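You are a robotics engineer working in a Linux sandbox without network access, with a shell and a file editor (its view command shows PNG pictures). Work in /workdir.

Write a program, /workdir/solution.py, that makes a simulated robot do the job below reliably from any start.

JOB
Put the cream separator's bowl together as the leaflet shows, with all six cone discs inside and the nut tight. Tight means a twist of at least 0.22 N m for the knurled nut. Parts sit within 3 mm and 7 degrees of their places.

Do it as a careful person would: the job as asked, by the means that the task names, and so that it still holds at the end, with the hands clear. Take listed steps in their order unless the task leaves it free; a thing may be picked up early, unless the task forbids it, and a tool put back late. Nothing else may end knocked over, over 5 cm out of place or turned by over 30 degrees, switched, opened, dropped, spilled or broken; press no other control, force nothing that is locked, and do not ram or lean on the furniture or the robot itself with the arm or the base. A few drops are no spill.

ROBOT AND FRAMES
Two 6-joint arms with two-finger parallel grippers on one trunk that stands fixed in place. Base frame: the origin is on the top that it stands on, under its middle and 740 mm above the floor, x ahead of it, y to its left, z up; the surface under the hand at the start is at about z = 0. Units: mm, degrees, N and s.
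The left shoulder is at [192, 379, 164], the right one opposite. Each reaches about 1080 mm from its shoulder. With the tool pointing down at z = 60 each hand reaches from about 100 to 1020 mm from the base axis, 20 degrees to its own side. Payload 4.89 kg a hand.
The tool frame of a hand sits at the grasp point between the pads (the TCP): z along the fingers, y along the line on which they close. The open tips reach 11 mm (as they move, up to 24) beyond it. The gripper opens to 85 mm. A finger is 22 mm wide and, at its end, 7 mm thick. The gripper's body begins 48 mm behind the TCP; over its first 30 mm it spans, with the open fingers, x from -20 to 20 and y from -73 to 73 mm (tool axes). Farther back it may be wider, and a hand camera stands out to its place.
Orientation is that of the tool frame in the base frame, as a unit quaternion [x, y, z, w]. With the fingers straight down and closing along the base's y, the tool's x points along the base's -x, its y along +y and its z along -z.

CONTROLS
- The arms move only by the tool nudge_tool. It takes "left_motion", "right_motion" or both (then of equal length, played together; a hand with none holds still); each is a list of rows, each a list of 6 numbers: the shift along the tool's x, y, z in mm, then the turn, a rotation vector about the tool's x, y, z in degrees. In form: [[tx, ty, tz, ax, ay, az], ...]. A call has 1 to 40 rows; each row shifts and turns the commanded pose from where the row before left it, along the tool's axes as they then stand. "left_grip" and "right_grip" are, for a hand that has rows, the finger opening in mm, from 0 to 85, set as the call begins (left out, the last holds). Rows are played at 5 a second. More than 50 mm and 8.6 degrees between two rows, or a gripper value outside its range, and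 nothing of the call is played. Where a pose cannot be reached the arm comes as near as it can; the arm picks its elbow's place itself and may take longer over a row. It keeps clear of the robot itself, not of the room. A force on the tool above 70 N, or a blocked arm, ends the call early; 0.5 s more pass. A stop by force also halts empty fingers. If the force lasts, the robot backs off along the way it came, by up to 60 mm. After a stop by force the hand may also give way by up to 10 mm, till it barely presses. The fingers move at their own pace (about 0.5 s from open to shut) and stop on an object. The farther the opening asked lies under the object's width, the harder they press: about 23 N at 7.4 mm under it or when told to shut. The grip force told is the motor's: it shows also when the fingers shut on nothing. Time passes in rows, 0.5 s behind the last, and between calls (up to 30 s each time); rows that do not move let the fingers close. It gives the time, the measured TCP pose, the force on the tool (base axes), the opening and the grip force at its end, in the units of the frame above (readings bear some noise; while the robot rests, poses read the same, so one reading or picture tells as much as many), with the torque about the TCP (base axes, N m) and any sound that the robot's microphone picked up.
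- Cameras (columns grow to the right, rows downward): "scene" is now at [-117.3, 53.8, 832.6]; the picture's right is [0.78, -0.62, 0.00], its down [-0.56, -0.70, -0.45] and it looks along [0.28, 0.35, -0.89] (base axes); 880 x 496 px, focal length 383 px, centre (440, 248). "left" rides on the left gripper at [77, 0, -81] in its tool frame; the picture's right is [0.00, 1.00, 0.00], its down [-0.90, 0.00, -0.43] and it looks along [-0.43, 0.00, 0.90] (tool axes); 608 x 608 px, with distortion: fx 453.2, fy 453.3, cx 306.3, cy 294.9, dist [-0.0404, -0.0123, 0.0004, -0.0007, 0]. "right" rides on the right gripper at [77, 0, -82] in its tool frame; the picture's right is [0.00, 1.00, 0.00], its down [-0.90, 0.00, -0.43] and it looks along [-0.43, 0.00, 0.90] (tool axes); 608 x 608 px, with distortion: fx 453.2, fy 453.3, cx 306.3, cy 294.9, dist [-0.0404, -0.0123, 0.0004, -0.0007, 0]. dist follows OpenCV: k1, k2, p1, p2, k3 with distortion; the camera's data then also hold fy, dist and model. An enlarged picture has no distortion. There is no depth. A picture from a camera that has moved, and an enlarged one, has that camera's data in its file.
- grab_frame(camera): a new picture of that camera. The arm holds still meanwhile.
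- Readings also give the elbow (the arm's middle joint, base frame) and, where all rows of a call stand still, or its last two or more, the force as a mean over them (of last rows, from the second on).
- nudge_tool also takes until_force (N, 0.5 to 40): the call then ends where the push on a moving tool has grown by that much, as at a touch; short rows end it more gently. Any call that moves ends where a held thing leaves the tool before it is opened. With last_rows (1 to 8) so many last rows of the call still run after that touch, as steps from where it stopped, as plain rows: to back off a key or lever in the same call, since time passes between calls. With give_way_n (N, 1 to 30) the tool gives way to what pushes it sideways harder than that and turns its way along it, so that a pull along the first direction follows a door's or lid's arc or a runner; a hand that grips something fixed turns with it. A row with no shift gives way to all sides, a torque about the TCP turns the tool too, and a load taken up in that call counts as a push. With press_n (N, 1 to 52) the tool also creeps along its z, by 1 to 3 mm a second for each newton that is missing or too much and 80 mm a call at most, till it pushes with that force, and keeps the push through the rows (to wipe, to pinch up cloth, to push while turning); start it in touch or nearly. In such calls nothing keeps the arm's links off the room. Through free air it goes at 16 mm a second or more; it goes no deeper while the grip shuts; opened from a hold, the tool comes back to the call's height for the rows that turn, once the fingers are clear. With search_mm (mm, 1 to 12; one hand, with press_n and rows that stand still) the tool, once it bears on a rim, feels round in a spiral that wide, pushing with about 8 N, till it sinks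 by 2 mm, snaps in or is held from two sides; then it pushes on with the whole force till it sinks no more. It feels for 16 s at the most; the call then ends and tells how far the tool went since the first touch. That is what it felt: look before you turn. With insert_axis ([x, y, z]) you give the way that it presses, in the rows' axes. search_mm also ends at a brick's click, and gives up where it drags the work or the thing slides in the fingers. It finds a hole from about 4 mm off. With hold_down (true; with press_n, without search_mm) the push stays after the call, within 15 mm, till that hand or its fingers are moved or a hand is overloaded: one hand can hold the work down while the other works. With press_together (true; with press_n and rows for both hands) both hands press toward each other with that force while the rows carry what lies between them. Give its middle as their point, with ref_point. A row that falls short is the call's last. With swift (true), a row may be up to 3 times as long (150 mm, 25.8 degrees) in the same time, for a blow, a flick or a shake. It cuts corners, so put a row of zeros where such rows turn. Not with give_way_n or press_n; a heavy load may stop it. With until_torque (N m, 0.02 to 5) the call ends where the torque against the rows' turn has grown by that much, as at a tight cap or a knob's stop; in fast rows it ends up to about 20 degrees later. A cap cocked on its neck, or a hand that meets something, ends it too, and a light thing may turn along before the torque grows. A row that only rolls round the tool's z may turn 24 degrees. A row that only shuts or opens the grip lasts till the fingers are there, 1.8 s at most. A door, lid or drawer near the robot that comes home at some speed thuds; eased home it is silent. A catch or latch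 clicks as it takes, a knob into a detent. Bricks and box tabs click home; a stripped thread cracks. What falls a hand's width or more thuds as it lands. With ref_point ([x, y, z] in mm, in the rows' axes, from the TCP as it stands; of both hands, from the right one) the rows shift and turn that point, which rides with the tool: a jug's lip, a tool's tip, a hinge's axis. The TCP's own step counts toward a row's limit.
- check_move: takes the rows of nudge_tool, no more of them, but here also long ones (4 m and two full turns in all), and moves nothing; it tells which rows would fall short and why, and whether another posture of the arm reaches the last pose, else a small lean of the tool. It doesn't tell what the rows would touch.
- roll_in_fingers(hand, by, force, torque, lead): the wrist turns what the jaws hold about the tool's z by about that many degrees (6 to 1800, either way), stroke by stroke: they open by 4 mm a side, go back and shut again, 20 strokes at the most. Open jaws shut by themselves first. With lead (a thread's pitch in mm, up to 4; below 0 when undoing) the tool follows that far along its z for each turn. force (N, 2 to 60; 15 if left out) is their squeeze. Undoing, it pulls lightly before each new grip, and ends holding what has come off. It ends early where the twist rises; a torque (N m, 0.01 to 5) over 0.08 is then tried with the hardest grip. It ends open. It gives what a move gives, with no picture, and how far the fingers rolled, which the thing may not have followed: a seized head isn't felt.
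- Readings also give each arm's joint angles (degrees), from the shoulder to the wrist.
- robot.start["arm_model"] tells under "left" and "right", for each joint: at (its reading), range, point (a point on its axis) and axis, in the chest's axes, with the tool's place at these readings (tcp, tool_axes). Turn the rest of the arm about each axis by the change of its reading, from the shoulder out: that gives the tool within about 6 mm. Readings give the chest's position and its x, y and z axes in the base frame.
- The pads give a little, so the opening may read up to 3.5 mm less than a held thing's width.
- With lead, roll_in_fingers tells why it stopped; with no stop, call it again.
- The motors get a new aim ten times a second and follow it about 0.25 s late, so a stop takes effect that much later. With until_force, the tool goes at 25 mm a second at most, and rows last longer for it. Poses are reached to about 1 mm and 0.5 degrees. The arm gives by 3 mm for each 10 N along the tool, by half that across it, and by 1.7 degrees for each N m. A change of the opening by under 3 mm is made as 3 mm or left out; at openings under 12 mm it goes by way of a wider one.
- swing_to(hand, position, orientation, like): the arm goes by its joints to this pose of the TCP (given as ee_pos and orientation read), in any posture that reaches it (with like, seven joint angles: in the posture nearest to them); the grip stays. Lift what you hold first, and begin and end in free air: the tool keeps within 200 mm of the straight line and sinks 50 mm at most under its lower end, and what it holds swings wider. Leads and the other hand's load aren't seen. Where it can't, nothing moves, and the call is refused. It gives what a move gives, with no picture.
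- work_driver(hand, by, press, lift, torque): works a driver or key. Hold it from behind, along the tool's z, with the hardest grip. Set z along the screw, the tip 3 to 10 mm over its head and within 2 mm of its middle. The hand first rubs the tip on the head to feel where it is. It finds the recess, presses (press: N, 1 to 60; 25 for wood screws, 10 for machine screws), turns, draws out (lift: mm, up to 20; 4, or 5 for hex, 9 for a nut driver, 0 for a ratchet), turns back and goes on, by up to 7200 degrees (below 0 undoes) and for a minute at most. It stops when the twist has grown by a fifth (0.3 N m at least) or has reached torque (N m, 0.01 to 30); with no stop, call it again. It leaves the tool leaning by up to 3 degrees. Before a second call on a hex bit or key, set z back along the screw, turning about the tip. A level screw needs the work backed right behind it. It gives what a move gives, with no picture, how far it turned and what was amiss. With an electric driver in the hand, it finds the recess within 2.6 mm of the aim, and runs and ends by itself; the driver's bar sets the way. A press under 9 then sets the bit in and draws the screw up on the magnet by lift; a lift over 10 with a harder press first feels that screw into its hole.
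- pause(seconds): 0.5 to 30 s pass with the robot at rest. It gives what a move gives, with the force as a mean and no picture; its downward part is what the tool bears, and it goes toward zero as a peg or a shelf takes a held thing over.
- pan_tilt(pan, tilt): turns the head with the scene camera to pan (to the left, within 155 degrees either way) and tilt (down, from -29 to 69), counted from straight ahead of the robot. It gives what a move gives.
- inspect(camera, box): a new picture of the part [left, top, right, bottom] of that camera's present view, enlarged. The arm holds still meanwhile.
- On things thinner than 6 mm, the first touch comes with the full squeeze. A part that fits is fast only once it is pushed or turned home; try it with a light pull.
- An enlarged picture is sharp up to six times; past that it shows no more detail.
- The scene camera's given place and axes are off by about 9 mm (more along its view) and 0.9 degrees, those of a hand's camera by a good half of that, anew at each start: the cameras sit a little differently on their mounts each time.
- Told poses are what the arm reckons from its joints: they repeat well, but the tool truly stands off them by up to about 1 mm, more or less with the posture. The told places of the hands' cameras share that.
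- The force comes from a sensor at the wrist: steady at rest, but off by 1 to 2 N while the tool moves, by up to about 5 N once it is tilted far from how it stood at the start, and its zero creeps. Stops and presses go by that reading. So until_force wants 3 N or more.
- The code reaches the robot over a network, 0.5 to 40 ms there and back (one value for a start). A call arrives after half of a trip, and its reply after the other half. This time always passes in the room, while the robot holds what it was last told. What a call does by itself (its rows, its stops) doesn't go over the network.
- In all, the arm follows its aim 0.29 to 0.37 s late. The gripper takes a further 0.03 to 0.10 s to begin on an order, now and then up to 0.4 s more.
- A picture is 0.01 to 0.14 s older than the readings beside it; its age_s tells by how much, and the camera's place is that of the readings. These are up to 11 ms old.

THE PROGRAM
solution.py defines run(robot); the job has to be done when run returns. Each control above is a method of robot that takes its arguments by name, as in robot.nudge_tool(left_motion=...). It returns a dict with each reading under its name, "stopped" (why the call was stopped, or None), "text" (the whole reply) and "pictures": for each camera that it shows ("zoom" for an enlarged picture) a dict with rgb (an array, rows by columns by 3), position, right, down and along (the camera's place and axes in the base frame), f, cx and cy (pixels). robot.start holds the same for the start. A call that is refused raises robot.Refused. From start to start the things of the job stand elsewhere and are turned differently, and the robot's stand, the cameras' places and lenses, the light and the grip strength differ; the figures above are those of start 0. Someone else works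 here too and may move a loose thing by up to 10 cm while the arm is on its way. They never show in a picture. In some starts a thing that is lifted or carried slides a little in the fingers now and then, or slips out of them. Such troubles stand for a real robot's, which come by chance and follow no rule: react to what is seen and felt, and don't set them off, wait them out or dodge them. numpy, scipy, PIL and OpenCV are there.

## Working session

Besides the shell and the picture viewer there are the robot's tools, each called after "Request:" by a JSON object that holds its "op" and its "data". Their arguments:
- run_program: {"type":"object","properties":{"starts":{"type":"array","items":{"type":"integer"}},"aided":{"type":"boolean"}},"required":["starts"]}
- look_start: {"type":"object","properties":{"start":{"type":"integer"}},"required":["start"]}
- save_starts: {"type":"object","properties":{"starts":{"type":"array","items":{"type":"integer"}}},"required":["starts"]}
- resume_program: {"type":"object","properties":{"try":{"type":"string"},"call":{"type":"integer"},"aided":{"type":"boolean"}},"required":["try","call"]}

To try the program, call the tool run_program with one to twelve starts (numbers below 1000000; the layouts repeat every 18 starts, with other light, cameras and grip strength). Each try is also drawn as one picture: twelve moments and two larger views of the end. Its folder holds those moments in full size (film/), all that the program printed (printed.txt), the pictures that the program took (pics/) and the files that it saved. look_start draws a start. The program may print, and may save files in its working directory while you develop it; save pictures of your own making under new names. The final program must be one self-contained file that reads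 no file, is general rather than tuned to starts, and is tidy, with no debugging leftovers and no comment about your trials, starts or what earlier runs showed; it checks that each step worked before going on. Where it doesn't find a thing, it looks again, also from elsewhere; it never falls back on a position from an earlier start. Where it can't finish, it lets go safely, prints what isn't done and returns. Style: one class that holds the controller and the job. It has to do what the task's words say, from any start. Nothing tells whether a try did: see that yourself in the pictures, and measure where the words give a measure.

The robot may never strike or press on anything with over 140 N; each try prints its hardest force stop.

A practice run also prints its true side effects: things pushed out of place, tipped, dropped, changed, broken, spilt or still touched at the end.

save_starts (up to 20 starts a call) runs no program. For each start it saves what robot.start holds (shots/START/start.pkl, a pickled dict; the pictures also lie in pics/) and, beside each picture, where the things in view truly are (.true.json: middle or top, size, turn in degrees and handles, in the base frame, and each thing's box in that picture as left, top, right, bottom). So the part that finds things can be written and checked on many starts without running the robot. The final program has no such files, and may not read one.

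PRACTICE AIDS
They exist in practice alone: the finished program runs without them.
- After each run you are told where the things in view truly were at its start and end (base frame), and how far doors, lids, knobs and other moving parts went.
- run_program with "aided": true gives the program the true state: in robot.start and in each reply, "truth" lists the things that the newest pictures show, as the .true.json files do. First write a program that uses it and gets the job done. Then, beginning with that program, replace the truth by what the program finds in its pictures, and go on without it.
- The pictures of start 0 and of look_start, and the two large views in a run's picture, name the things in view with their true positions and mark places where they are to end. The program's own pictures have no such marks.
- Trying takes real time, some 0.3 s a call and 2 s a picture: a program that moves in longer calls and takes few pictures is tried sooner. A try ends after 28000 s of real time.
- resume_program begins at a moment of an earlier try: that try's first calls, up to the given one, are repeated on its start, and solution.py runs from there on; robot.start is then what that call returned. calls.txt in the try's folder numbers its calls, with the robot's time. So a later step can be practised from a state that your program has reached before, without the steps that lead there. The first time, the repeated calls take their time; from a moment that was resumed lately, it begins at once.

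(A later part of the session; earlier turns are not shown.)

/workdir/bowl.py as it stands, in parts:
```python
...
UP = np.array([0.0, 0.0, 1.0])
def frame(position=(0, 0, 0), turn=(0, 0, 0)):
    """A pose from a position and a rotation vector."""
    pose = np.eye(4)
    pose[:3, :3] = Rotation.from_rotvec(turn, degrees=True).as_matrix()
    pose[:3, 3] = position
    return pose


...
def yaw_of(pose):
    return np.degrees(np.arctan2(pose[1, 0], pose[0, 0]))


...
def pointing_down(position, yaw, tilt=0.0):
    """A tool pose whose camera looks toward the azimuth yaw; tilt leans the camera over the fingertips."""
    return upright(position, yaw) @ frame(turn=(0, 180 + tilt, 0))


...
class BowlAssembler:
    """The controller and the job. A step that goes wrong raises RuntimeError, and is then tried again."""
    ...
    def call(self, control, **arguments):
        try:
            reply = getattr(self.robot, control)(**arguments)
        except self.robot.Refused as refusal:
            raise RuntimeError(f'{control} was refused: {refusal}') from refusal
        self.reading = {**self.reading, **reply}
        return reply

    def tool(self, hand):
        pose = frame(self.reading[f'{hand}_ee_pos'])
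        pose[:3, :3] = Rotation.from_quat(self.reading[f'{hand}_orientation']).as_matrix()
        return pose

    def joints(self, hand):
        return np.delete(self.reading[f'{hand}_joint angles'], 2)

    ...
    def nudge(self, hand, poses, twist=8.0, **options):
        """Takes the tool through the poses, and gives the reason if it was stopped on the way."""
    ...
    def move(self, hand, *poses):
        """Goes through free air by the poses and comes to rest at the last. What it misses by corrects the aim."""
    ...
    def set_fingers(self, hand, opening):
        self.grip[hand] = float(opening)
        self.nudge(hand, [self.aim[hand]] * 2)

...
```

```bash
cd /workdir && for s in 198 199 200 202 208; do echo == $s; grep -B1 "press_n': [12][0-9]" runs/025_start$s/log.txt | grep -v "^--" | sed -E 's/ +#([0-9]+) t[0-9.]+ \([0-9]+\) [lr] rows[0-9]+ (\{[^}]*\})? ?\[[0-9.-]+, [0-9.-]+, ([0-9.]+)\] \[[^]]*\] F \[([^]]*)\]/\1 \2 z\3 F \4/' | paste - - | awk 'NR<=16' | sed "s/{'press_n': //; s/}//" | cut -c1-170; done
```

```text
== 198
243  z122.0 F 1.2, -1.5, 0.0 Tz 0.0 w 33.5 23.2  	244 16 z115.4 F 0.9, -4.9, 11.1 Tz 0.09 w 34.1 22.7  
249  z122.3 F 0.4, -1.6, -0.5 Tz 0.01 w 33.5 22.8  	250 16 z115.6 F 1.4, -5.1, 11.3 Tz 0.1 w 34.1 23.0  
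255  z121.9 F 0.1, -0.4, -0.3 Tz 0.03 w 33.3 23.3  	256 18 z113.8 F 0.7, -5.1, 14.1 Tz 0.15 w 34.1 22.4  
261  z121.5 F 0.5, 0.1, 0.5 Tz 0.06 w 32.8 22.8  	262 18 z113.7 F -0.4, -5.3, 14.9 Tz 0.17 w 34.1 22.9  
267  z122.1 F 0.1, -0.3, 0.4 Tz 0.02 w 32.5 22.5  	268 20 z114.1 F 0.7, -2.9, 15.7 Tz 0.22 w 33.5 22.9  
274  z122.1 F 0.1, -0.4, -0.1 Tz 0.08 w 31.7 22.7  	275 20 z114.1 F 0.9, -2.9, 16.0 Tz 0.13 w 32.8 23.1  
280  z121.7 F 1.1, 2.1, 0.0 Tz -0.11 w 32.0 22.5  	281 22 z114.1 F -4.0, -3.6, 19.4 Tz 0.28 w 31.7 22.4  
297  z122.8 F 0.3, 0.1, -0.7 Tz 0.02 w 34.1 22.7  	298 16 z116.5 F 1.0, -4.2, 11.0 Tz -0.03 w 33.3 21.4  
304  z123.0 F 0.0, -0.3, -0.4 Tz 0.0 w 34.1 23.2  	305 16 z116.6 F 0.7, -4.6, 10.2 Tz -0.02 w 33.3 21.8  
311  z122.6 F -0.3, -0.5, 0.0 Tz 0.01 w 34.1 22.4  	312 18 z114.6 F 1.1, -1.3, 10.7 Tz -0.05 w 33.3 21.7  
317  z121.2 F -0.3, 0.9, -0.1 Tz -0.01 w 34.1 23.6  	318 18 z114.1 F 0.7, -0.8, 13.5 Tz 0.09 w 33.3 22.6  
324  z122.7 F 0.2, -0.4, -0.3 Tz 0.0 w 34.1 23.0  	325 20 z114.0 F 4.0, -4.2, 15.0 Tz 0.16 w 33.3 21.6  
331  z122.0 F -0.4, -0.3, 0.3 Tz 0.0 w 34.1 22.4  	332 20 z113.9 F -3.1, -1.3, 16.7 Tz 0.04 w 33.3 21.8  
338  z122.7 F -0.2, 0.3, -0.6 Tz -0.02 w 34.1 22.5  	339 22 z113.8 F 0.2, -3.4, 18.7 Tz 0.09 w 33.3 21.7  
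361  z122.9 F 0.1, 0.4, -0.5 Tz -0.01 w 34.1 22.8  	362 16 z115.5 F -2.1, 0.5, 10.6 Tz -0.06 w 33.3 21.1  
367  z121.7 F -0.2, -0.5, 0.3 Tz -0.03 w 34.1 23.2  	368 16 z115.5 F 0.3, -3.6, 10.7 Tz -0.06 w 33.3 23.3  
== 199
230  z122.8 F -0.4, 0.6, 1.8 Tz -0.01 w 32.9 32.2  	231 16 z121.4 F 0.7, -1.3, 10.9 Tz 0.36 w 32.9 32.6  
237  z122.7 F 0.5, 0.3, 0.1 Tz -0.05 w 31.4 32.9  	238 16 z120.2 F 0.2, -1.0, 14.0 Tz 0.39 w 31.4 33.1  
== 200
236  z122.5 F -0.9, -0.8, 1.2 Tz 0.0 w 33.5 34.9  	237 16 z120.0 F -1.1, -3.7, 12.0 Tz -0.19 w 32.0 29.9  
242  z121.0 F -0.3, -1.2, 0.5 Tz 0.02 w 33.5 34.3  	243 16 z117.0 F -0.8, -4.5, 14.2 Tz -0.22 w 32.0 29.4  
248  z122.4 F -0.3, -0.9, 0.5 Tz 0.0 w 33.5 34.9  	249 18 z117.5 F 0.8, -3.6, 13.1 Tz -0.2 w 32.0 29.7  
254  z121.5 F -1.2, -1.6, 3.8 Tz 0.01 w 33.5 34.8  	255 18 z118.0 F 0.5, -3.7, 13.3 Tz -0.22 w 32.0 29.4  
261  z122.1 F -0.9, -0.7, 0.1 Tz -0.01 w 33.5 34.9  	262 20 z116.5 F 1.3, -3.3, 13.2 Tz -0.21 w 32.0 28.7  
268  z122.8 F -1.2, -0.3, -0.1 Tz 0.06 w 33.5 34.7  	269 20 z117.3 F 1.2, -3.4, 15.4 Tz -0.26 w 32.0 34.9  
274  z121.1 F -0.7, -0.5, 1.0 Tz 0.0 w 33.5 35.0  	275 22 z115.4 F 0.7, -3.3, 16.0 Tz -0.24 w 31.6 34.7  
291  z122.6 F -0.8, -0.9, 0.8 Tz 0.01 w 34.0 35.4  	292 16 z119.6 F 1.2, -2.5, 12.0 Tz -0.1 w 32.8 30.7  
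297  z121.6 F -0.2, -0.8, 0.5 Tz 0.02 w 34.0 35.2  	298 16 z118.5 F 0.1, -0.6, 12.7 Tz -0.1 w 32.8 34.9  
303  z121.7 F -0.9, -0.4, 0.3 Tz -0.01 w 34.0 34.8  	304 18 z117.3 F -2.5, -0.8, 13.1 Tz -0.09 w 32.8 31.0  
309  z121.5 F 0.1, -0.8, 0.5 Tz 0.0 w 34.0 34.7  	310 18 z116.5 F 1.3, -3.2, 13.5 Tz -0.1 w 32.8 35.0  
315  z121.3 F 0.1, -1.0, 0.2 Tz 0.01 w 34.0 34.9  	316 20 z115.3 F 1.2, -3.4, 13.8 Tz -0.11 w 32.8 31.3  
321  z121.7 F -1.1, -1.1, 2.8 Tz 0.0 w 34.0 34.4  	322 20 z116.5 F -1.4, -3.8, 14.0 Tz -0.12 w 32.8 31.0  
327  z121.6 F 0.0, -1.2, 0.4 Tz -0.01 w 34.0 35.0  	328 22 z114.6 F 1.0, -4.5, 18.1 Tz -0.02 w 32.8 30.8  
344  z122.5 F -0.6, -1.1, 0.5 Tz -0.01 w 33.5 34.8  	345 16 z119.5 F 1.4, -3.1, 10.2 Tz -0.18 w 32.0 34.3  
350  z121.8 F -0.3, -1.8, 3.6 Tz 0.0 w 33.5 34.6  	351 16 z118.7 F -1.2, -3.0, 12.1 Tz -0.18 w 32.0 29.0  
== 202
356  z125.9 F -2.6, 0.6, 0.1 Tz 0.0 w 34.1 37.7  	357 16 z123.8 F -4.6, -0.6, 13.0 Tz 0.1 w 33.3 38.2  
363  z125.5 F -0.1, 0.8, 0.1 Tz 0.0 w 34.1 38.0  	364 16 z123.2 F -1.1, 0.5, 12.6 Tz 0.07 w 33.3 37.5  
369  z125.4 F 0.2, 0.4, 0.7 Tz 0.02 w 34.1 37.9  	370 18 z123.0 F -3.6, -0.1, 14.7 Tz 0.16 w 33.3 36.6  
375  z124.9 F 0.0, 0.9, 0.1 Tz 0.02 w 34.1 37.7  	376 18 z122.4 F -3.4, -1.4, 14.9 Tz 0.12 w 33.3 36.6  
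381  z124.8 F -0.7, 0.2, 0.5 Tz 0.01 w 34.1 37.6  	382 20 z121.5 F -3.8, -0.4, 16.5 Tz 0.03 w 33.3 36.3  
388  z125.8 F -3.3, 0.0, 0.2 Tz 0.01 w 34.1 37.6  	389 20 z122.7 F -5.4, 1.2, 16.1 Tz 0.15 w 33.5 37.9  
395  z126.5 F 0.1, 1.3, 0.4 Tz 0.02 w 34.1 38.0  	396 22 z122.2 F -2.1, 1.1, 18.1 Tz 0.09 w 33.3 37.7  
415  z126.6 F 0.9, 0.6, 1.1 Tz 0.03 w 34.1 37.2  	416 16 z124.5 F -1.9, 2.0, 13.7 Tz 0.12 w 33.5 38.3  
421  z125.3 F -2.7, 0.7, 0.0 Tz 0.0 w 34.1 37.3  	422 16 z123.4 F -2.4, 0.5, 13.5 Tz 0.16 w 33.5 37.8  
428  z126.8 F -1.3, 0.8, 3.2 Tz 0.02 w 34.1 37.1  	429 18 z130.1 F -0.4, 0.4, 1.6 Tz -0.02 w 8.1 3.8 row 6 (left hand): the force on the tool passed its limit at 74 N (th
434  z125.6 F -0.1, 1.0, 3.2 Tz -0.01 w 33.5 37.9  ['stops so far: 1, the hardest at 74 N']	435 18 z123.1 F -0.7, 0.5, 15.1 Tz 0.25 w 33.5 37.7  ['stops so far: 1, the ha
441  z126.0 F 3.1, 1.8, -0.1 Tz -0.01 w 33.5 37.7  ['stops so far: 1, the hardest at 74 N']	442 20 z122.3 F -0.9, 0.4, 15.9 Tz 0.24 w 33.5 37.6  ['stops so far: 1, the ha
447  z125.1 F 3.1, 1.9, 0.1 Tz 0.01 w 33.5 38.4  ['stops so far: 1, the hardest at 74 N']	448 20 z122.4 F -1.1, 1.6, 19.1 Tz 0.26 w 34.1 37.4  ['stops so far: 1, the hard
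582  z126.2 F -3.5, -0.1, 0.1 Tz 0.0 w 34.1 37.9  ['stops so far: 1, the hardest at 74 N']	583 16 z124.8 F 1.3, 2.2, 13.5 Tz 0.24 w 34.1 37.9  ['stops so far: 1, the hard
588  z125.1 F 2.0, -2.2, 0.1 Tz 0.01 w 33.3 37.6  ['stops so far: 1, the hardest at 74 N']	589 16 z124.0 F -0.7, 0.5, 14.1 Tz 0.4 w 33.5 38.2  ['stops so far: 1, the hard
595  z126.3 F 1.9, -0.7, 1.5 Tz 0.03 w 31.7 38.3  ['stops so far: 1, the hardest at 74 N']	596 18 z125.5 F 0.1, 0.5, 14.6 Tz 0.37 w 31.7 38.0  ['stops so far: 1, the hard
== 208
242  z122.9 F 0.3, 0.1, -0.4 Tz 0.04 w 33.3 19.4  	243 16 z114.6 F -0.1, -4.9, 11.8 Tz 0.14 w 33.9 20.2  
248  z120.9 F 0.9, 0.0, -0.7 Tz 0.0 w 32.8 19.3  	249 16 z114.6 F -2.1, -4.1, 16.1 Tz 0.24 w 33.3 19.8  
255  z121.8 F -0.3, 1.1, -0.2 Tz 0.08 w 31.6 20.2  	256 18 z114.7 F 1.0, -1.4, 16.9 Tz 0.43 w 32.5 20.3  
261  z121.0 F -0.6, 1.1, -0.5 Tz -0.02 w 32.8 20.1  	262 18 z114.6 F 1.3, -1.7, 19.1 Tz 0.44 w 31.6 20.3  
268  z121.9 F 0.9, -0.4, -0.6 Tz -0.03 w 33.3 19.4  	269 20 z114.8 F 0.5, -3.4, 19.9 Tz 0.46 w 31.6 16.9  
275  z123.1 F 0.7, 0.3, -1.0 Tz -0.01 w 33.3 19.5  	276 20 z114.7 F 0.7, -2.5, 20.1 Tz 0.39 w 31.6 17.2  
282  z121.7 F -1.0, 2.6, -0.6 Tz -0.03 w 33.3 19.9  	283 22 z114.7 F 4.3, -2.5, 21.7 Tz 0.36 w 31.6 20.2  
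299  z122.6 F 1.0, 0.1, -0.3 Tz 0.02 w 33.9 19.6  	300 16 z114.3 F -1.1, 0.9, 12.8 Tz 0.12 w 33.6 19.3  
305  z121.5 F 0.6, -0.2, -0.5 Tz 0.01 w 33.9 19.5  	306 16 z114.4 F 1.3, -2.4, 15.0 Tz 0.15 w 33.6 19.3  
312  z122.7 F 0.7, -0.2, -1.0 Tz 0.0 w 33.9 19.9  	313 18 z114.4 F 2.2, -2.3, 17.0 Tz 0.12 w 33.6 19.4  
319  z122.4 F 1.2, 0.2, -0.8 Tz 0.01 w 33.9 19.5  	320 18 z114.7 F 1.9, -2.5, 16.8 Tz 0.11 w 33.6 19.3  
326  z122.4 F 1.1, -0.8, -0.5 Tz 0.0 w 33.9 20.1  	327 20 z114.6 F 2.0, -3.4, 19.1 Tz 0.14 w 33.6 20.2  
333  z122.7 F 0.9, 0.4, -1.0 Tz 0.03 w 33.9 20.1  	334 20 z114.4 F 5.0, -3.5, 19.1 Tz 0.2 w 33.6 19.2  
340  z121.7 F 0.9, 0.2, -1.0 Tz -0.03 w 33.9 20.1  	341 22 z114.4 F -0.1, -3.8, 22.3 Tz 0.16 w 33.6 20.0  
358  z123.1 F 0.5, 0.3, -0.4 Tz 0.01 w 33.9 19.9  	359 16 z114.7 F 1.5, -1.3, 10.4 Tz 0.13 w 33.6 19.5  
364  z121.1 F 1.2, 0.5, -0.4 Tz 0.0 w 33.9 20.0  	365 16 z114.3 F 2.1, -1.6, 14.7 Tz 0.16 w 33.6 20.0  
```

```bash
cd /workdir && cat exp.py | head -60; ls runs | tail -30 | tr '\n' ' '; tail -5 runs/025_start199/calls.txt | cut -c1-400
```

```text
np.set_printoptions(precision=1,suppress=True,linewidth=200)
def run(robot):
    s=BowlAssembler(robot);h='right';s.grip[h]=26.
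    base=upright((140.2,316.4,0))
    t=s.tool(h);yaw=yaw_of(t)+180
    def rep(tag):
        r=s.reading;print(tag,r['right_ee_pos'],r['right_force'],r['right_gripper_width'],r['right_grip_force'])
    def where():
        r=s.call('inspect',camera='scene',box=[300,100,700,450]);b=[t for t in r['truth'] if 'base' in t['name']]
        print('   base',b and (b[0]['centre'],b[0]['tilt']));return b[0]['centre'] if b else None
    s.turn_head(60,52)
    for z,back,tilt,rises in ((60,12,-25,(5,12,22,40,60)),(60,12,-25,(5,12,22,40,90)),(75,12,-25,(5,12,22,40,90)),(94,9,-25,(2,4,8,14,22,30,40,50,60,70,80,90)),(94,9,-25,(5,12,22,40,90))):
        BASE.hold=(0,0,z);BASE.pad=(0,back)
        g=base@grip_on(BASE,yaw,tilt)
        s.move(h,raised(g,20));s.lower(h,g)
        s.set_fingers(h,0)
        a=s.aim[h]
        st=s.nudge(h,[raised(a,up) for up in (*rises,rises[-1])]);rep(f'{z} {rises} {st}')
        where()
        if s.opening(h)>5: print('   short',s.lower(h,raised(a,-1)))
        s.set_fingers(h,26)
        c=where()
        if c: base=upright((c[0],c[1],0))
017_start110 017_start111 017_start112 017_start113 017_start114 017_start115 018_start117 018_start118 018_start119 018_start120 018_start121 018_start122 018_start123 018_start124 018_start125 018_start134 019_start28 020_start28 021_start28 022_start16 022_start19 022_start22 023_start22 024_start22 025_start198 025_start199 025_start200 025_start202 025_start208 025_start211 238 475.7 s nudge_tool
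239 477.3 s nudge_tool
240 478.5 s nudge_tool
241 479.7 s nudge_tool
242 479.7 s inspect
```

```bash
cd /workdir && grep -n "#23[0-9] \|#24[0-4] \|BOWL\|SEAT" runs/025_start208/log.txt | awk -F: '$1>480 && $1<600' | cut -c1-200 | head -30; sed -n 238,243p runs/025_start208/calls.txt
```

```text
481:  #231 t472.3 (4) r rows2  [274.0, 19.1, 118.7] [ 48.   7. 118. 125.  90. 150.] F [0.4, -0.4, -0.2] Tz 0.0 w 45.9 0.0  
482:  #232 t473.1 (1) r rows1  [274.0, 19.1, 118.6] [ 48.   7. 118. 125.  90. 150.] F [0.4, -0.3, -0.2] Tz 0.0 w 45.9 0.1  
483:  #233 t476.6 (3) r rows14  [274.0, 19.2, 118.5] [  48.    6.  119.  125.   90. -150.] F [0.7, -0.3, -0.5] Tz 0.01 w 45.9 0.0  
484:  #234 t477.6 (1) r rows2  [274.0, 19.2, 118.5] [  48.    6.  119.  125.   90. -150.] F [0.5, -0.5, -0.7] Tz 0.02 w 45.9 0.0  
485:  #235 t478.4 (1) r rows1  [273.8, 19.0, 120.5] [  48.    7.  118.  124.   90. -150.] F [0.6, 0.0, -1.1] Tz 0.01 w 45.9 0.0  
486:  #236 t479.7 (7) r rows2  [273.4, 19.2, 120.6] [  48.    6.  118.  124.   90. -150.] F [0.4, 0.0, -0.7] Tz 0.02 w 31.6 19.0  
487:  #237 t484.2 (38) r rows21 {'until_torque': 0.12} [273.7, 18.4, 119.0] [ 48.   6. 119. 125.  90. 109.] F [0.1, 0.2, -0.1] Tz -0.17 w 31.1 19.6 row 19 (right hand): the torque grew by the amount a
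488:  #238 t485.4 (4) r rows2  [273.7, 18.4, 118.9] [ 48.   6. 119. 125.  90. 108.] F [0.7, 0.1, 0.0] Tz 0.0 w 45.9 0.1  
489:  #239 t486.3 (1) r rows1  [273.6, 18.2, 122.2] [ 48.   6. 118. 125.  90. 108.] F [0.5, -0.1, -0.5] Tz 0.0 w 45.9 0.1  
490:  #240 t489.3 (2) r rows12  [273.6, 18.9, 122.8] [  48.    6.  118.  124.   90. -151.] F [0.4, -0.1, -0.9] Tz 0.02 w 45.9 0.0  
491:  #241 t490.3 (1) r rows2  [273.6, 18.9, 122.9] [  48.    6.  118.  124.   90. -151.] F [0.2, -0.1, -0.7] Tz 0.02 w 45.9 0.0  
492:  #242 t492.2 (9) r rows2  [273.6, 18.9, 122.9] [  48.    6.  118.  124.   90. -151.] F [0.3, 0.1, -0.4] Tz 0.04 w 33.3 19.4  
493:  #243 t494.2 (11) r rows7 {'press_n': 16} [274.5, 19.2, 114.6] [  48.    7.  119.  126.   90. -139.] F [-0.1, -4.9, 11.8] Tz 0.14 w 33.9 20.2  
494:  #244 t495.9 (6) r rows2  [274.4, 19.1, 114.6] [  48.    7.  119.  126.   90. -139.] F [0.7, -0.4, -0.3] Tz 0.02 w 46.5 0.1  
543:BOWL base [272.6  18.8   0. ] lean 0.0 yaw 1.0 | err [ 0.6 -0.2 -0.5] tilt 0 
546:SEAT True want 91.0 nut [272.6  18.9  91.6] lean 1.2 yaw 1.0 | err [ 0.7 -0.1  1.1] tilt 0 
547:ONBOWL [('separator', 0.0, 0), ('cone disc', 26.0, 0), ('cone disc', 33.0, 0), ('cone disc', 29.0, 0), ('cone disc', 37.0, 0), ('cone disc', 41.0, 0), ('disc carr', 24.0, 0), ('top disc', 49.0, 0)
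238 485.4 s nudge_tool
239 486.3 s nudge_tool
240 489.3 s nudge_tool
241 490.3 s nudge_tool
242 492.2 s nudge_tool
243 494.2 s nudge_tool
```

```bash
cd /workdir && ls runs/025_start208/pics | sed -n 45,60p | tr '\n' ' '; cat off.py | head -30; cat mont.py
```

```text
056_zoom.json 056_zoom.png 059_zoom.json 059_zoom.png 068_zoom.json 068_zoom.png 071_zoom.json 071_zoom.png 078_zoom.json 078_zoom.png 085_zoom.json 085_zoom.png 089_zoom.json 089_zoom.png 096_zoom.json 096_zoom.png import json,glob,cv2,numpy as np
np.set_printoptions(precision=2,suppress=True,linewidth=200)
def loadpic(f):
    f=f[:-4] if f.endswith('.png') else f
    j=json.load(open(f+'.json'));j['rgb']=cv2.imread(f+'.png')[:,:,::-1].copy();return j
def draw(V,view,body,pose,others=(),img=None,col=(0,255,0)):
    if img is None: img=view.image.clip(0,255).astype(np.uint8)[:,:,::-1].copy()
    P,N=V.edges_in_sight(view,body,pose,others)
    for u in V.project(view,V.apply(pose,P)): cv2.circle(img,tuple(np.rint(u*16).astype(int).tolist()),18,col,-1,cv2.LINE_AA,4)
    return img
def sheet(ims,out,cols,size=None):
    if size: ims=[cv2.resize(i,(size,int(size*i.shape[0]/i.shape[1])),interpolation=cv2.INTER_AREA) for i in ims]
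    h=max(i.shape[0] for i in ims);w=max(i.shape[1] for i in ims)
    W=np.zeros((h*((len(ims)+cols-1)//cols),w*cols,3),np.uint8)
    for k,i in enumerate(ims): W[h*(k//cols):h*(k//cols)+i.shape[0],w*(k%cols):w*(k%cols)+i.shape[1]]=i
    cv2.imwrite(out,W)
import sys
from PIL import Image, ImageDraw
def mont(out,files,cols,scale=1.0,crop=None):
    ims=[Image.open(f).convert('RGB') for f in files]
    if crop: ims=[i.crop(crop) for i in ims]
    ims=[i.resize((int(i.width*scale),int(i.height*scale)),Image.LANCZOS) for i in ims]
    w=max(i.width for i in ims);h=max(i.height for i in ims)
    W=Image.new('RGB',(w*cols,h*((len(ims)+cols-1)//cols)))
    for k,i in enumerate(ims):
        ImageDraw.Draw(i).text((3,3),files[k].split('/')[-1][:-4],fill=(255,255,0))
        W.paste(i,(w*(k%cols),h*(k//cols)))
    W.save(out)
if __name__=='__main__':
    mont(sys.argv[1],sys.argv[4:],int(sys.argv[2]),float(sys.argv[3]))
```

```bash
cd /workdir && cat > exp.py <<'E'
np.set_printoptions(precision=1,suppress=True,linewidth=200)
def run(robot):
    s=BowlAssembler(robot);h='right';s.grip[h]=46.
    def rep(tag):
        r=s.reading;print(tag,'z',r[h+'_ee_pos'][2],'q6 %.1f'%s.joints(h)[5],'F',r[h+'_force'],'Tz',r[h+'_wrist_torque'][2],'w',r[h+'_gripper_width'],r[h+'_grip_force'],(r['stopped'] or '')[:60])
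    def where():
        r=s.call('inspect',camera=h,box=[200,300,400,500]);t={t['name'].split()[-1]:t for t in r['truth']}
        r2=s.call('inspect',camera=h,box=[0,0,608,608]);t.update({t['name'].split()[-1]:t for t in r2['truth']})
        print('     ',{k:(t[k]['yaw']) for k in ('base','ring','hood','nut') if k in t},t['nut']['centre'] if 'nut' in t else '');return t
    t=where();c=np.array([*t['base']['centre'][:2],0.]) if 'base' in t else np.array([273,19,0.])
    y0=yaw_of(s.tool(h))+180
    def grip(yaw,z=122.5):
        s.set_fingers(h,46);s.move(h,pointing_down(c+z*UP,yaw));s.set_fingers(h,0)
    for d in (0,7,14,21,28,35,42,49):
        grip(y0+d);rep(f'width at +{d}')
    where()
    for press in (8,12,16):
        grip(y0+45,124);rep('gripped')
        s.nudge(h,[s.aim[h]]*7,press_n=press);rep(f'press {press}')
    for press,angles in ((0,(3,6,9,12)),(10,(0,0,0,3,6,9,12)),(14,(0,0,0,3,6,9,12)),(14,(0,0,0,8)),(18,(0,0,0,8))):
        t=where()
        ny=t['nut']['yaw']
        if press==0: n0=ny
        grip(y0+45+ny-n0,124);rep('gripped')
        s.nudge(h,[s.aim[h]@frame(turn=a*UP) for a in angles],**({'press_n':press} if press else {}));rep(f'twist {press} {angles}')
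    s.set_fingers(h,46);where()
E
cat bowl.py exp.py > solution.py
```

```text
(no output)
```

Request:
{"op": "resume_program", "data": {"try": "025_start208", "call": 238, "aided": true}}

```text
start 208: the program ran to its end; ended at 564 s after 74 calls; force stops 0; side effects: none; picture: runs/026_start208/film.png
truly, at the start (base frame, mm): separator bowl base middle [273.0, 19.0, 52.0], turned 5.0 degrees; cone disc middle [224.0, 164.0, 36.0], turned -90.0 degrees; cone disc middle [224.0, 260.0, 36.0], turned -79.0 degrees; cone disc middle [320.0, 164.0, 36.0], turned -57.0 degrees; cone disc middle [320.0, 260.0, 36.0], turned -46.0 degrees; cone disc middle [320.0, 356.0, 36.0], turned -35.0 degrees; disc carrier middle [184.0, -111.0, 25.0], turned 48.0 degrees; top disc middle [139.0, 37.0, 17.0], turned -113.0 degrees; sealing ring middle [340.0, -90.0, 17.0], turned -90.0 degrees; bowl hood middle [372.0, -333.0, 36.0], turned 42.0 degrees; knurled nut middle [282.0, -205.0, 8.0], turned 55.0 degrees; leaflet middle [575.0, 122.0, 133.0], turned -76.0 degrees
truly, at the end (base frame, mm): separator bowl base middle [273.0, 20.0, 52.0], turned -34.0 degrees; sealing ring middle [273.0, 20.0, 16.0], turned -15.0 degrees; bowl hood middle [273.0, 19.0, 55.0], turned 138.0 degrees; knurled nut middle [273.0, 20.0, 98.0], turned 152.0 degrees; leaflet middle [575.0, 122.0, 133.0], turned -76.0 degrees
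      {'base': -2.0, 'ring': 17.0, 'hood': 170.0, 'nut': -173.0} [273.0, 19.0, 98.0]
width at +0 z 123.5 q6 108.2 F [0.5, -0.6, 2.2] Tz 0.0 w 31.6 19.8 
width at +7 z 122.3 q6 101.3 F [0.9, 0.1, -0.2] Tz 0.02 w 32.8 20.1 
width at +14 z 122.4 q6 94.1 F [0.5, -0.4, -0.1] Tz 0.02 w 33.6 19.6 
width at +21 z 122.1 q6 87.3 F [-0.8, -2.5, -0.5] Tz 0.02 w 33.9 19.8 
width at +28 z 123.3 q6 80.3 F [0.2, -0.2, -0.7] Tz 0.04 w 33.6 19.5 
width at +35 z 122.3 q6 73.0 F [0.8, -0.2, -0.7] Tz -0.01 w 33.3 19.4 
width at +42 z 123.0 q6 66.0 F [1.0, -0.7, -0.4] Tz 0.05 w 31.6 19.7 
width at +49 z 122.5 q6 59.4 F [0.5, -0.2, -0.6] Tz -0.04 w 31.9 20.0 
      {'base': -2.0, 'ring': 18.0, 'hood': 171.0, 'nut': -173.0} [273.0, 19.0, 98.0]
gripped z 124.6 q6 63.1 F [0.7, 0.0, -0.4] Tz 0.0 w 31.1 20.0 
press 8 z 124.6 q6 63.1 F [-0.5, -1.7, 7.1] Tz 0.01 w 31.1 19.5 
gripped z 123.5 q6 63.1 F [0.3, -0.6, 2.1] Tz 0.01 w 31.1 19.5 
press 12 z 123.4 q6 63.2 F [-1.5, -3.1, 11.9] Tz -0.01 w 31.1 19.7 
gripped z 123.3 q6 63.0 F [-0.8, -3.4, 0.3] Tz 0.0 w 31.1 19.9 
press 16 z 120.7 q6 63.0 F [-2.7, -4.2, 14.8] Tz 0.02 w 31.1 19.8 
      {'base': -2.0, 'ring': 18.0, 'hood': 171.0, 'nut': -172.0} [272.0, 19.0, 98.0]
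gripped z 124.6 q6 63.1 F [0.4, -0.9, -1.3] Tz -0.02 w 31.1 19.1 
twist 0 (3, 6, 9, 12) z 124.5 q6 75.0 F [0.9, -0.1, -1.0] Tz 0.18 w 31.6 19.9 
      {'base': -12.0, 'ring': 8.0, 'hood': 161.0, 'nut': 176.0} [272.0, 18.0, 98.0]
gripped z 124.7 q6 75.3 F [0.9, -0.1, -0.7] Tz 0.04 w 31.6 19.8 
twist 10 (0, 0, 0, 3, 6, 9, 12) z 121.9 q6 86.7 F [0.4, 0.2, 6.2] Tz 0.32 w 31.6 19.8 
      {'base': -22.0, 'ring': -2.0, 'hood': 151.0, 'nut': 166.0} [273.0, 19.0, 98.0]
gripped z 123.0 q6 85.1 F [1.0, 0.1, -0.7] Tz 0.02 w 31.1 19.9 
twist 14 (0, 0, 0, 3, 6, 9, 12) z 117.1 q6 96.4 F [-0.1, -0.1, 9.7] Tz 0.27 w 32.5 19.8 
      {'base': -27.0, 'ring': -7.0, 'hood': 146.0, 'nut': 160.0} [273.0, 20.0, 98.0]
gripped z 123.2 q6 91.1 F [2.0, 3.1, 0.5] Tz 0.01 w 31.6 19.9 
twist 14 (0, 0, 0, 8) z 118.6 q6 98.8 F [1.0, -2.9, 9.3] Tz 0.3 w 32.5 20.1 
      {'base': -30.0, 'ring': -11.0, 'hood': 142.0, 'nut': 157.0} [273.0, 19.0, 98.0]
gripped z 123.4 q6 93.9 F [2.3, 1.7, -1.1] Tz 0.0 w 31.1 19.3 
twist 18 (0, 0, 0, 8) z 117.4 q6 101.3 F [0.6, 0.8, 10.0] Tz 0.33 w 31.9 19.6 
      {'base': -34.0, 'ring': -15.0, 'hood': 138.0, 'nut': 152.0} [273.0, 20.0, 98.0]
```

```bash
cd /workdir
awk '/STEP 11/{c++} c>=1' runs/025_start202/log.txt | grep -v "^      fit" | sed -n 1,75p | cut -c1-210 | awk 'NR<22 || /until_torque|press_n|SEAT|ONBOWL|LOAD/'
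```

```text
STEP 11 nut call 298
TAKE left nut [297.9 205.3   0. ]
  #299 t665.2 (4) l rows14  [298.7, 204.7, 150.2] [ 18. -23. 137. 115.  90.  77.] F [0.1, 0.9, 0.2] Tz 0.02 w 48.4 0.0  
  #300 pic83 (1) left 
LOCATE nut [296.9 205.    0. ] lean 0.0 yaw 0.0 | err [-0.1 -0.  -0.5] tilt 0 
  #301 t667.3 (2) l rows5  [297.1, 204.9, 68.5] [ 18. -13. 146. 133.  90.  78.] F [-0.1, 0.3, 0.6] Tz 0.01 w 48.4 0.0  
  #302 t669.6 (2) l rows1 {'until_force': 5} [297.0, 204.9, 27.0] [ 18.  -5. 149. 144.  90.  78.] F [-0.2, 0.4, 0.9] Tz 0.03 w 48.4 0.1  
  #303 t670.9 (2) l rows2  [297.0, 204.8, 27.0] [ 17.  -5. 150. 144.  90.  77.] F [0.0, 0.4, 0.5] Tz 0.02 w 32.8 37.8  
  #304 t673.0 (3) l rows7  [296.9, 205.0, 153.1] [ 17. -23. 137. 114.  90.  77.] F [0.0, 0.5, -1.0] Tz 0.0 w 32.8 38.0  
  #305 t676.1 (5) l rows12  [198.2, -5.6, 157.1] [ 54.  -2. 121. 119.  89. 143.] F [0.4, 0.5, -1.2] Tz -0.01 w 32.8 37.5  
  #306 pic84 (1) left 
LOAD moved [ 0.1 -0.7  0.8] [ 0.2 -0.1  0. ] nut [198.3  -6.4 130.9] lean 0.7 yaw 29.0 | err [ 0.4 -0.3  0.4] tilt 1 
BOWL base [196.9 -62.7   3.8] lean 0.8 yaw 14.0 | err [-0.6 -1.2  3.3] tilt 0 
  #307 t678.1 (3) l rows4  [196.8, -62.1, 156.1] [ 58.   5. 114. 120.  89. 147.] F [0.1, 0.2, -0.4] Tz 0.01 w 32.8 37.4  
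  #308 t679.8 (5) l rows1 {'until_force': 5} [196.7, -61.9, 130.8] [ 58.   7. 116. 124.  89. 147.] F [0.1, 0.4, 0.0] Tz 0.02 w 32.8 38.3  
  #309 t688.3 (65) l rows39 {'press_n': 5} [197.4, -62.8, 126.9] [  59.    7.  117.  125.   90. -150.] F [3.4, -0.9, 3.1] Tz 0.04 w 31.7 38.1  
  #310 t690.2 (14) l rows6  [197.4, -62.9, 126.9] [  59.    7.  117.  125.   90. -150.] F [0.4, 0.3, -2.9] Tz 0.03 w 31.7 38.4  
  #311 t691.5 (4) l rows2  [197.4, -62.9, 127.8] [  59.    7.  116.  125.   90. -150.] F [-0.1, 0.4, 0.2] Tz 0.0 w 46.0 0.1  
  #312 t692.7 (1) l rows3  [197.3, -62.5, 189.2] [  59.    3.  111.  115.   90. -150.] F [0.2, 0.7, 0.1] Tz -0.01 w 46.0 0.1  
  #313 t694.0 (1) l rows3  [197.3, -62.0, 238.7] [  59.    1.  105.  106.   90. -150.] F [0.7, 0.4, -0.1] Tz 0.0 w 46.0 0.1  
  #314 pic85 (1) left 
SEAT True want 100.6 nut [197.4 -62.4 102.9] lean 1.7 yaw 13.8 | err [0.6 0.4 2.4] tilt 0 
ONBOWL [('separator', 0.0, 0), ('cone disc', 37.0, 0), ('cone disc', 41.0, 0), ('cone disc', 45.0, 0), ('cone disc', 26.0, 0), ('cone disc', 29.0, 0), ('cone disc', 33.0, 0), ('disc carr', 24.0, 0), ('top disc'
  #320 t707.8 (30) l rows21 {'until_torque': 0.12} [197.1, -63.1, 130.0] [  59.    7.  116.  123.   90. -150.] F [1.0, 0.8, 0.7] Tz 0.03 w 33.5 37.3  
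  #326 t721.0 (35) l rows21 {'until_torque': 0.12} [196.0, -63.7, 128.1] [  59.    8.  116.  123.   90. -150.] F [0.3, -3.1, 0.5] Tz 0.04 w 33.5 38.4  
  #332 t736.5 (53) l rows21 {'until_torque': 0.12} [195.9, -63.0, 125.9] [  59.    8.  116.  124.   90. -150.] F [-0.2, 0.3, 0.2] Tz 0.02 w 31.7 37.1  
  #338 t750.8 (41) l rows21 {'until_torque': 0.12} [196.1, -63.0, 124.8] [  59.    8.  116.  124.   90. -150.] F [0.1, 0.5, 4.0] Tz 0.05 w 33.5 37.8  
  #345 t765.5 (37) l rows21 {'until_torque': 0.12} [196.4, -63.3, 124.6] [  59.    8.  116.  124.   90. -150.] F [-0.1, 0.4, 3.3] Tz 0.03 w 33.5 37.9  
  #351 t778.6 (45) l rows21 {'until_torque': 0.12} [196.2, -62.6, 123.0] [ 59.   8. 116. 124.  90. -98.] F [-0.7, 0.5, 2.7] Tz -0.17 w 31.2 38.5 row 20 (left hand): the torque grew by the amount asked 
  #357 t788.3 (14) l rows7 {'press_n': 16} [196.0, -64.3, 123.8] [ 59.   8. 116. 124.  90. 139.] F [-4.6, -0.6, 13.0] Tz 0.1 w 33.3 38.2  
  #364 t797.4 (14) l rows7 {'press_n': 16} [195.9, -63.8, 123.2] [ 59.   8. 116. 124.  90. 138.] F [-1.1, 0.5, 12.6] Tz 0.07 w 33.3 37.5  
```

```bash
cd /workdir && grep -n "#42[6-9] \|#43[0-1] \|#45[0-4] \|SEAT.*nut\|#57[0-9] .*until" runs/025_start202/log.txt | cut -c1-260; grep -n "TROUBLE" runs/025_start202/log.txt | cut -c1-60
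```

```text
767:SEAT True want 100.6 nut [197.4 -62.4 102.9] lean 1.7 yaw 13.8 | err [0.6 0.4 2.4] tilt 0 
876:SEAT True want 91.0 nut [196.2 -62.7  94.4] lean 3.2 yaw 14.0 | err [-0.8 -1.1  3.9] tilt 0 
899:  #426 t878.5 (1) l rows2  [195.3, -64.2, 124.3] [ 59.   8. 116. 124.  90. 150.] F [-0.2, 0.5, -0.1] Tz 0.0 w 45.5 0.1  
900:  #427 t879.4 (1) l rows1  [195.2, -64.1, 126.3] [ 59.   8. 116. 123.  90. 150.] F [0.0, 0.6, 0.6] Tz 0.0 w 45.5 0.2  
901:  #428 t881.3 (12) l rows2  [195.5, -64.1, 126.8] [ 59.   8. 116. 124.  90. 150.] F [-1.3, 0.8, 3.2] Tz 0.02 w 34.1 37.1  
902:  #429 t883.0 (14) l rows7 {'press_n': 18} [194.9, -64.5, 130.1] [ 59.   8. 115. 123.  90. 149.] F [-0.4, 0.4, 1.6] Tz -0.02 w 8.1 3.8 row 6 (left hand): the force on the tool passed its limit at 74 N (the readings are from after the stop) ['stops so far: 
903:  #430 t884.8 (8) l rows2  [195.3, -64.3, 130.0] [ 59.   8. 115. 123.  90. 149.] F [0.2, -0.2, 0.3] Tz 0.0 w 46.0 0.1  ['stops so far: 1, the hardest at 74 N']
904:  #431 t885.7 (1) l rows1  [196.3, -64.1, 125.4] [ 59.   8. 116. 124.  90. 149.] F [-0.1, 0.3, 0.5] Tz 0.0 w 46.0 0.0  ['stops so far: 1, the hardest at 74 N']
923:  #450 t911.4 (1) l rows1  [195.5, -64.0, 124.1] [ 59.   8. 116. 124.  90. 138.] F [-0.4, 0.5, 0.4] Tz 0.01 w 46.0 0.0  ['stops so far: 1, the hardest at 74 N']
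924:  #451 t912.3 (1) l rows1  [195.6, -64.0, 124.2] [ 59.   8. 116. 124.  90. 150.] F [-0.1, 0.3, 0.4] Tz 0.01 w 46.0 0.1  ['stops so far: 1, the hardest at 74 N']
925:  #452 t913.4 (1) l rows2  [195.5, -64.0, 124.1] [ 59.   8. 116. 124.  90. 150.] F [0.2, 0.3, 0.3] Tz 0.02 w 46.0 0.1  ['stops so far: 1, the hardest at 74 N']
926:  #453 t914.3 (1) l rows1  [194.5, -64.2, 126.3] [ 59.   8. 116. 124.  90. 150.] F [0.2, -0.3, 0.3] Tz 0.0 w 46.0 0.0  ['stops so far: 1, the hardest at 74 N']
927:  #454 t916.3 (14) l rows2  [196.0, -64.4, 129.8] [ 59.   8. 115. 123.  90. 150.] F [0.6, 0.6, 1.7] Tz 0.01 w 0.0 26.9 row 2 (left hand): the held thing left the tool ['stops so far: 1, the hardest at 74 N']
955:SEAT False want 91.0 nut [188.1 -67.6 105.1] lean 10.7 yaw 14.0 | err [-5.6 -3.1 14.5] tilt 0 
987:SEAT False want 105.1 nut [190.  -68.1 104.7] lean 5.8 yaw 13.9 | err [-4.7 -3.4 14.1] tilt 0 
1019:SEAT False want 104.7 nut [195.4 -68.4 100. ] lean 4.5 yaw 13.9 | err [ 0.1 -3.9  9.5] tilt 0 
1052:SEAT False want 100.0 nut [198.6 -67.1 100.5] lean 6.0 yaw 14.6 | err [ 3.2 -2.4 10. ] tilt 0 
1084:SEAT False want 100.5 nut [194.8 -63.6  94.6] lean 3.5 yaw 14.0 | err [0.3 0.4 4.1] tilt 0 
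1139:  #571 t1108.2 (13) l rows21 {'until_torque': 0.12} [194.3, -64.9, 125.0] [ 59.   8. 116. 124.  90. 118.] F [1.1, 0.3, 0.3] Tz -0.17 w 31.2 38.2 row 3 (left hand): the torque grew by the amount asked ['stops so far: 1, the hardest at 74 N']
1145:  #577 t1115.3 (14) l rows21 {'until_torque': 0.12} [193.6, -63.9, 124.7] [ 59.   8. 116. 124.  90. 115.] F [-0.6, 1.6, 0.5] Tz -0.07 w 32.8 37.8 row 4 (left hand): the torque grew by the amount asked ['stops so far: 1, the hardest at 74 N']
1175:SEAT True want 91.0 nut [195.1 -64.9  94.5] lean 2.7 yaw 13.9 | err [1.4 0.9 4. ] tilt 0 
72:TROUBLE the views of the nut do not agree | truth [('sepa
121:TROUBLE the views of the nut do not agree | truth [('sep
246:TROUBLE no clear way for the left hand | truth [('separa
319:TROUBLE the disc carrier stuck 62 mm above its place | t
330:TROUBLE no clear way for the left hand | truth [('separa
342:TROUBLE the disc carrier stuck 78 mm above its place | t
364:TROUBLE the fingers shut on 0 mm, not on the disc carrie
372:TROUBLE the disc carrier is no longer where it was seen 
391:TROUBLE no clear way for the left hand | truth [('separa
403:TROUBLE the disc carrier stuck 78 mm above its place | t
851:TROUBLE the nut did not come tight | truth [('separator'
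928:TROUBLE the fingers missed the nut | truth [('separator'
962:TROUBLE the fingers missed the nut | truth [('separator'
994:TROUBLE the fingers missed the nut | truth [('separator'
1026:TROUBLE the fingers missed the nut | truth [('separator
1059:TROUBLE the fingers missed the nut | truth [('separator
```

```bash
cd /workdir && sed -n 1,250p runs/025_start202/log.txt | grep -v "^      fit\|rows" | cut -c1-220
```

```text
  #1 pan_tilt {'pan': -20, 'tilt': 52} None
  #2 pic1 (1) scene None
  #3 pan_tilt {'pan': 60, 'tilt': 52} None
  #4 pic2 (1) scene None
  #5 pan_tilt {'pan': 20, 'tilt': 63} None
  #6 pic3 (1) scene None
STEP 1 sealing ring call 6
  #7 pic4 (2) scene [368, 204, 634, 354]
NOTE top(123,7,0)0.94 nut(290,198,0)0.89 seal(240,113,14)0.88 hood(76,108,0)0.86 disc(344,151,0)0.71 missing ['base', 'cone disc']
  #8 pan_tilt {'pan': -20, 'tilt': 52} None
  #9 pic5 (1) scene [102, 244, 368, 394]
NOTE top(123,7,0)0.94 nut(290,198,0)0.89 seal(240,113,14)0.88 hood(76,108,0)0.86 cone(406,444,27)0.84 cone(473,511,27)0.82 cone(405,309,27)0.80 cone(338,377,27)0.79 cone(472,376,27)0.77 cone(540,443,27)0.77 disc(344,154,
  #10 pan_tilt {'pan': 20, 'tilt': 63} None
  #11 pic6 (1) scene [205, 285, 471, 435]
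NOTE top(123,7,0)0.94 nut(290,198,0)0.89 seal(240,113,14)0.88 hood(76,108,0)0.86 cone(406,444,27)0.84 cone(473,511,27)0.82 cone(405,309,27)0.80 cone(338,377,27)0.79 cone(472,376,27)0.77 cone(540,443,27)0.77 disc(344,154,
  #12 pic7 (2) scene [184, 163, 450, 313]
NOTE top(123,7,0)0.94 nut(290,198,0)0.89 seal(240,113,14)0.88 hood(76,108,0)0.86 cone(406,444,27)0.84 cone(473,511,27)0.82 cone(405,309,27)0.80 cone(338,377,27)0.79 cone(472,376,27)0.77 cone(540,443,27)0.77 disc(344,154,
PLAN right False [[33, 13, 89, 102, 90, 33], [33, 13, 84, 97, 90, 33], [52, 19, 63, 83, 90, -131]] 0.1s
  #14 pic8 (1) right 
NOTE nut(306,209,0)0.93 top(139,16,0)0.91 seal(256,122,14)0.85 cone(354,386,27)0.85 hood(92,117,0)0.85 cone(406,444,27)0.84 disc(361,161,0)0.84 cone(473,511,27)0.82 cone(422,318,27)0.78 cone(472,376,27)0.77 cone(540,443,
  #16 pic9 (1) right 
NOTE nut(296,197,0)0.92 top(139,16,0)0.91 seal(246,110,14)0.90 hood(92,117,0)0.85 cone(412,439,27)0.82 cone(344,372,27)0.81 cone(478,505,27)0.79 cone(479,372,27)0.76 cone(412,305,27)0.74 cone(546,438,27)0.72 disc(352,149
TAKE right base [140.4 308.2   0. ]
CALIBRATE right
  #18 pic10 (1) right 
LOCATE nut [295.8 196.    7.7] lean 1.1 yaw -0.0 | err [-1.4 -9.   7.2] tilt 0 
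PLAN left True [[0, 15, 84, 99, 90, 0], [9, -3, 86, 83, 90, 0], [16, -12, 30, 18, 90, 0]] 0.1s
  #21 pic11 (1) right 
LOCATE nut [295.7 201.4   3.4] lean 10.6 yaw -0.8 | err [-2.5 -4.4  2.8] tilt 0 
  #23 pic12 (1) right 
LOCATE nut [292.  198.2   9. ] lean 3.4 yaw -0.6 | err [-5.5 -6.8  8.5] tilt 0 
  #25 pic13 (1) right 
LOCATE nut [303.2 200.8  10.5] lean 3.1 yaw 0.0 | err [ 6.3 -4.6 10. ] tilt 0 
  #27 pic14 (1) right 
LOCATE nut [302.3 200.8   0. ] lean 0.0 yaw 0.6 | err [ 5.3 -4.2 -0.5] tilt 0 
  #29 pic15 (1) right 
LOCATE nut [302.2 210.8   7. ] lean 2.9 yaw -0.0 | err [5.1 5.4 6.5] tilt 0 
  #31 pic16 (1) right 
LOCATE nut [303.  211.6   7. ] lean 1.6 yaw 0.0 | err [6.2 6.6 6.5] tilt 0 
   solve err 1.05 [297.6 204.9   0. ]
   solve err 1.02 [297.6 205.    0. ]
TROUBLE the views of the nut do not agree | truth [('separator', [140.0, 316.0, 52.0], 0), ('cone disc', [345.0, 382.0, 36.0], 0), ('cone disc', [413.0, 450.0, 36.0], 0), ('cone disc', [481.0, 518.0, 36.0], 0), ('cone di
STEP 1 sealing ring call 32
TAKE right base [145.7 322.5   0. ]
CALIBRATE right
  #34 pic17 (1) right 
LOCATE nut [302.5 211.5   4.4] lean 2.3 yaw -0.5 | err [5.7 6.2 3.9] tilt 0 
  #36 pic18 (1) right 
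LOCATE nut [303.5 207.4   7.9] lean 2.6 yaw 0.0 | err [6.8 2.5 7.4] tilt 0 
  #38 pic19 (1) right 
LOCATE nut [302.2 207.7   4. ] lean 12.6 yaw -0.1 | err [6.9 2.9 3.3] tilt 0 
  #41 pic20 (1) right 
LOCATE nut [295.3 212.6  10.1] lean 2.1 yaw 0.0 | err [-1.5  7.9  9.6] tilt 0 
  #43 pic21 (1) right 
LOCATE nut [295.4 211.    0. ] lean 0.0 yaw -0.0 | err [-1.6  6.  -0.5] tilt 0 
  #45 pic22 (1) right 
LOCATE nut [293.8 203.3   6.5] lean 8.6 yaw -0.3 | err [-4.3 -1.9  5.9] tilt 0 
  #47 pic23 (1) right 
LOCATE nut [289.6 201.4   8.8] lean 7.2 yaw -0.5 | err [-8.1 -3.   8.3] tilt 0 
   solve err 1.63 [298.  205.3   0. ]
   solve err 1.54 [297.9 205.3   0. ]
TROUBLE the views of the nut do not agree | truth [('separator', [140.0, 316.0, 52.0], 0), ('cone disc', [345.0, 382.0, 36.0], 0), ('cone disc', [413.0, 450.0, 36.0], 0), ('cone disc', [481.0, 518.0, 36.0], 0), ('cone di
STEP 1 sealing ring call 48
TAKE right base [148.6 319.    0. ]
CALIBRATE right
  #50 pic24 (1) right 
LOCATE disc carrier [352.1 151.3   0. ] lean 0.0 yaw 13.6 | err [ 0.1 -5.7 -0.5] tilt 0 dyaw -1.4
  #52 pic25 (1) right 
LOCATE disc carrier [346.8 158.4   0. ] lean 0.0 yaw 14.0 | err [-5.2  1.4 -0.5] tilt 0 dyaw -1.0
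  #54 pic26 (1) right 
LOCATE disc carrier [345.4 158.9   0. ] lean 0.0 yaw 11.6 | err [-6.6  1.9 -0.5] tilt 0 dyaw -3.4
  #56 pic27 (1) right 
LOCATE disc carrier [351.7 150.2   0. ] lean 0.0 yaw 14.7 | err [-0.3 -6.8 -0.5] tilt 0 dyaw -0.3
  #58 pic28 (1) right 
LOCATE disc carrier [352.  151.1   0. ] lean 0.0 yaw 14.4 | err [-0.  -5.9 -0.5] tilt 0 dyaw -0.6
  #60 pic29 (1) right 
LOCATE disc carrier [358.7 156.4   0. ] lean 0.0 yaw 14.9 | err [ 6.7 -0.6 -0.5] tilt 0 dyaw -0.1
  #62 pic30 (1) right 
LOCATE disc carrier [359.7 155.9   0. ] lean 0.0 yaw 13.7 | err [ 7.7 -1.1 -0.5] tilt 0 dyaw -1.3
   solve err 0.24 [352.8 157.3   0. ]
   solve err 0.25 [352.8 157.4   0. ]
MOUNT [1.8 2.9 1. ] [-0.64, 0.11, 0.06]
PLAN left True [[16, -12, 30, 18, 90, 0], [112, -12, 30, 18, 90, 0]] 0.0s
  #65 pic31 (1) right 
LOCATE base [140.6 317.1   0. ] lean 0.0 yaw 0.0 | err [ 0.6  1.1 -0.5] tilt 0 
  #71 pic32 (1) right 
LOAD moved [11.2 -9.7  1.4] [-10.9 -12.9   0. ] base [202.1 -74.4 126.9] lean 17.0 yaw -38.9 | err [0.6 0.5 1.2] tilt 17 
TAKE right sealing ring [248.2 119.3  14. ]
  #77 pic33 (1) right 
LOCATE sealing ring [247.3 119.1  14. ] lean 0.0 yaw 0.0 | err [ 0.3  1.1 -0.5] tilt 0 
PLAN right False [[60, 12, 135, 190, 104, -165], [56, 23, 78, 101, 90, -68], [57, 31, 79, 65, 92, -2]] 0.1s
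  #83 pic34 (1) right 
LOAD moved [-4.  -4.1  0.7] [-0.4 -0.2 -0. ] sealing ring [253.8  33.5 127.1] lean 0.4 yaw -159.6 | err [0.9 0.4 0.6] tilt 0 
BOWL base [199.5 -60.2   0. ] lean 0.0 yaw -39.9 | err [ 0.5 -0.2 -0.5] tilt 0 
  #89 pic35 (1) right 
BOWL base [199.6 -59.1   0. ] lean 0.0 yaw -39.9 | err [ 0.6  0.9 -0.5] tilt 0 
SEAT True want 14.0 sealing ring [198.6 -59.9  14.4] lean 1.1 yaw -39.9 | err [ 0.7  1.1 -0.1] tilt 0 
ONBOWL [('separator', 0.0, 0), ('sealing r', 14.0, 0)]
STEP 2 disc carrier call 89
TAKE left disc carrier [352.8 157.4   0. ]
CALIBRATE left
PLAN left False [[112, -12, 30, 18, 90, 0], [80, -12, 30, 18, 90, 6], [58, 3, 111, 114, 90, 6]] 0.4s
PLAN right True [[49, -14, 126, 112, 90, -71], [22, -31, 135, 104, 90, 0]] 0.0s
  #93 pic36 (1) left 
LOCATE base [192.8 -59.1   3.8] lean 0.8 yaw -0.0 | err [-5.8  1.5  3.3] tilt 0 
PLAN right True None 0.8s
PLAN right True None 0.8s
PLAN right True None 1.1s
PLAN right True None 0.9s
PLAN right True None 1.0s
PLAN right True None 0.8s
PLAN right True None 1.0s
PLAN right True None 0.7s
TROUBLE no clear way for the left hand | truth [('separator', [199.0, -60.0, 52.0], 0), ('cone disc', [345.0, 382.0, 36.0], 0), ('cone disc', [413.0, 450.0, 36.0], 0), ('cone disc', [481.0, 518.0, 36.0], 0), ('cone disc'
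STEP 2 disc carrier call 94
TAKE left disc carrier [352.8 157.4   0. ]
CALIBRATE left
```

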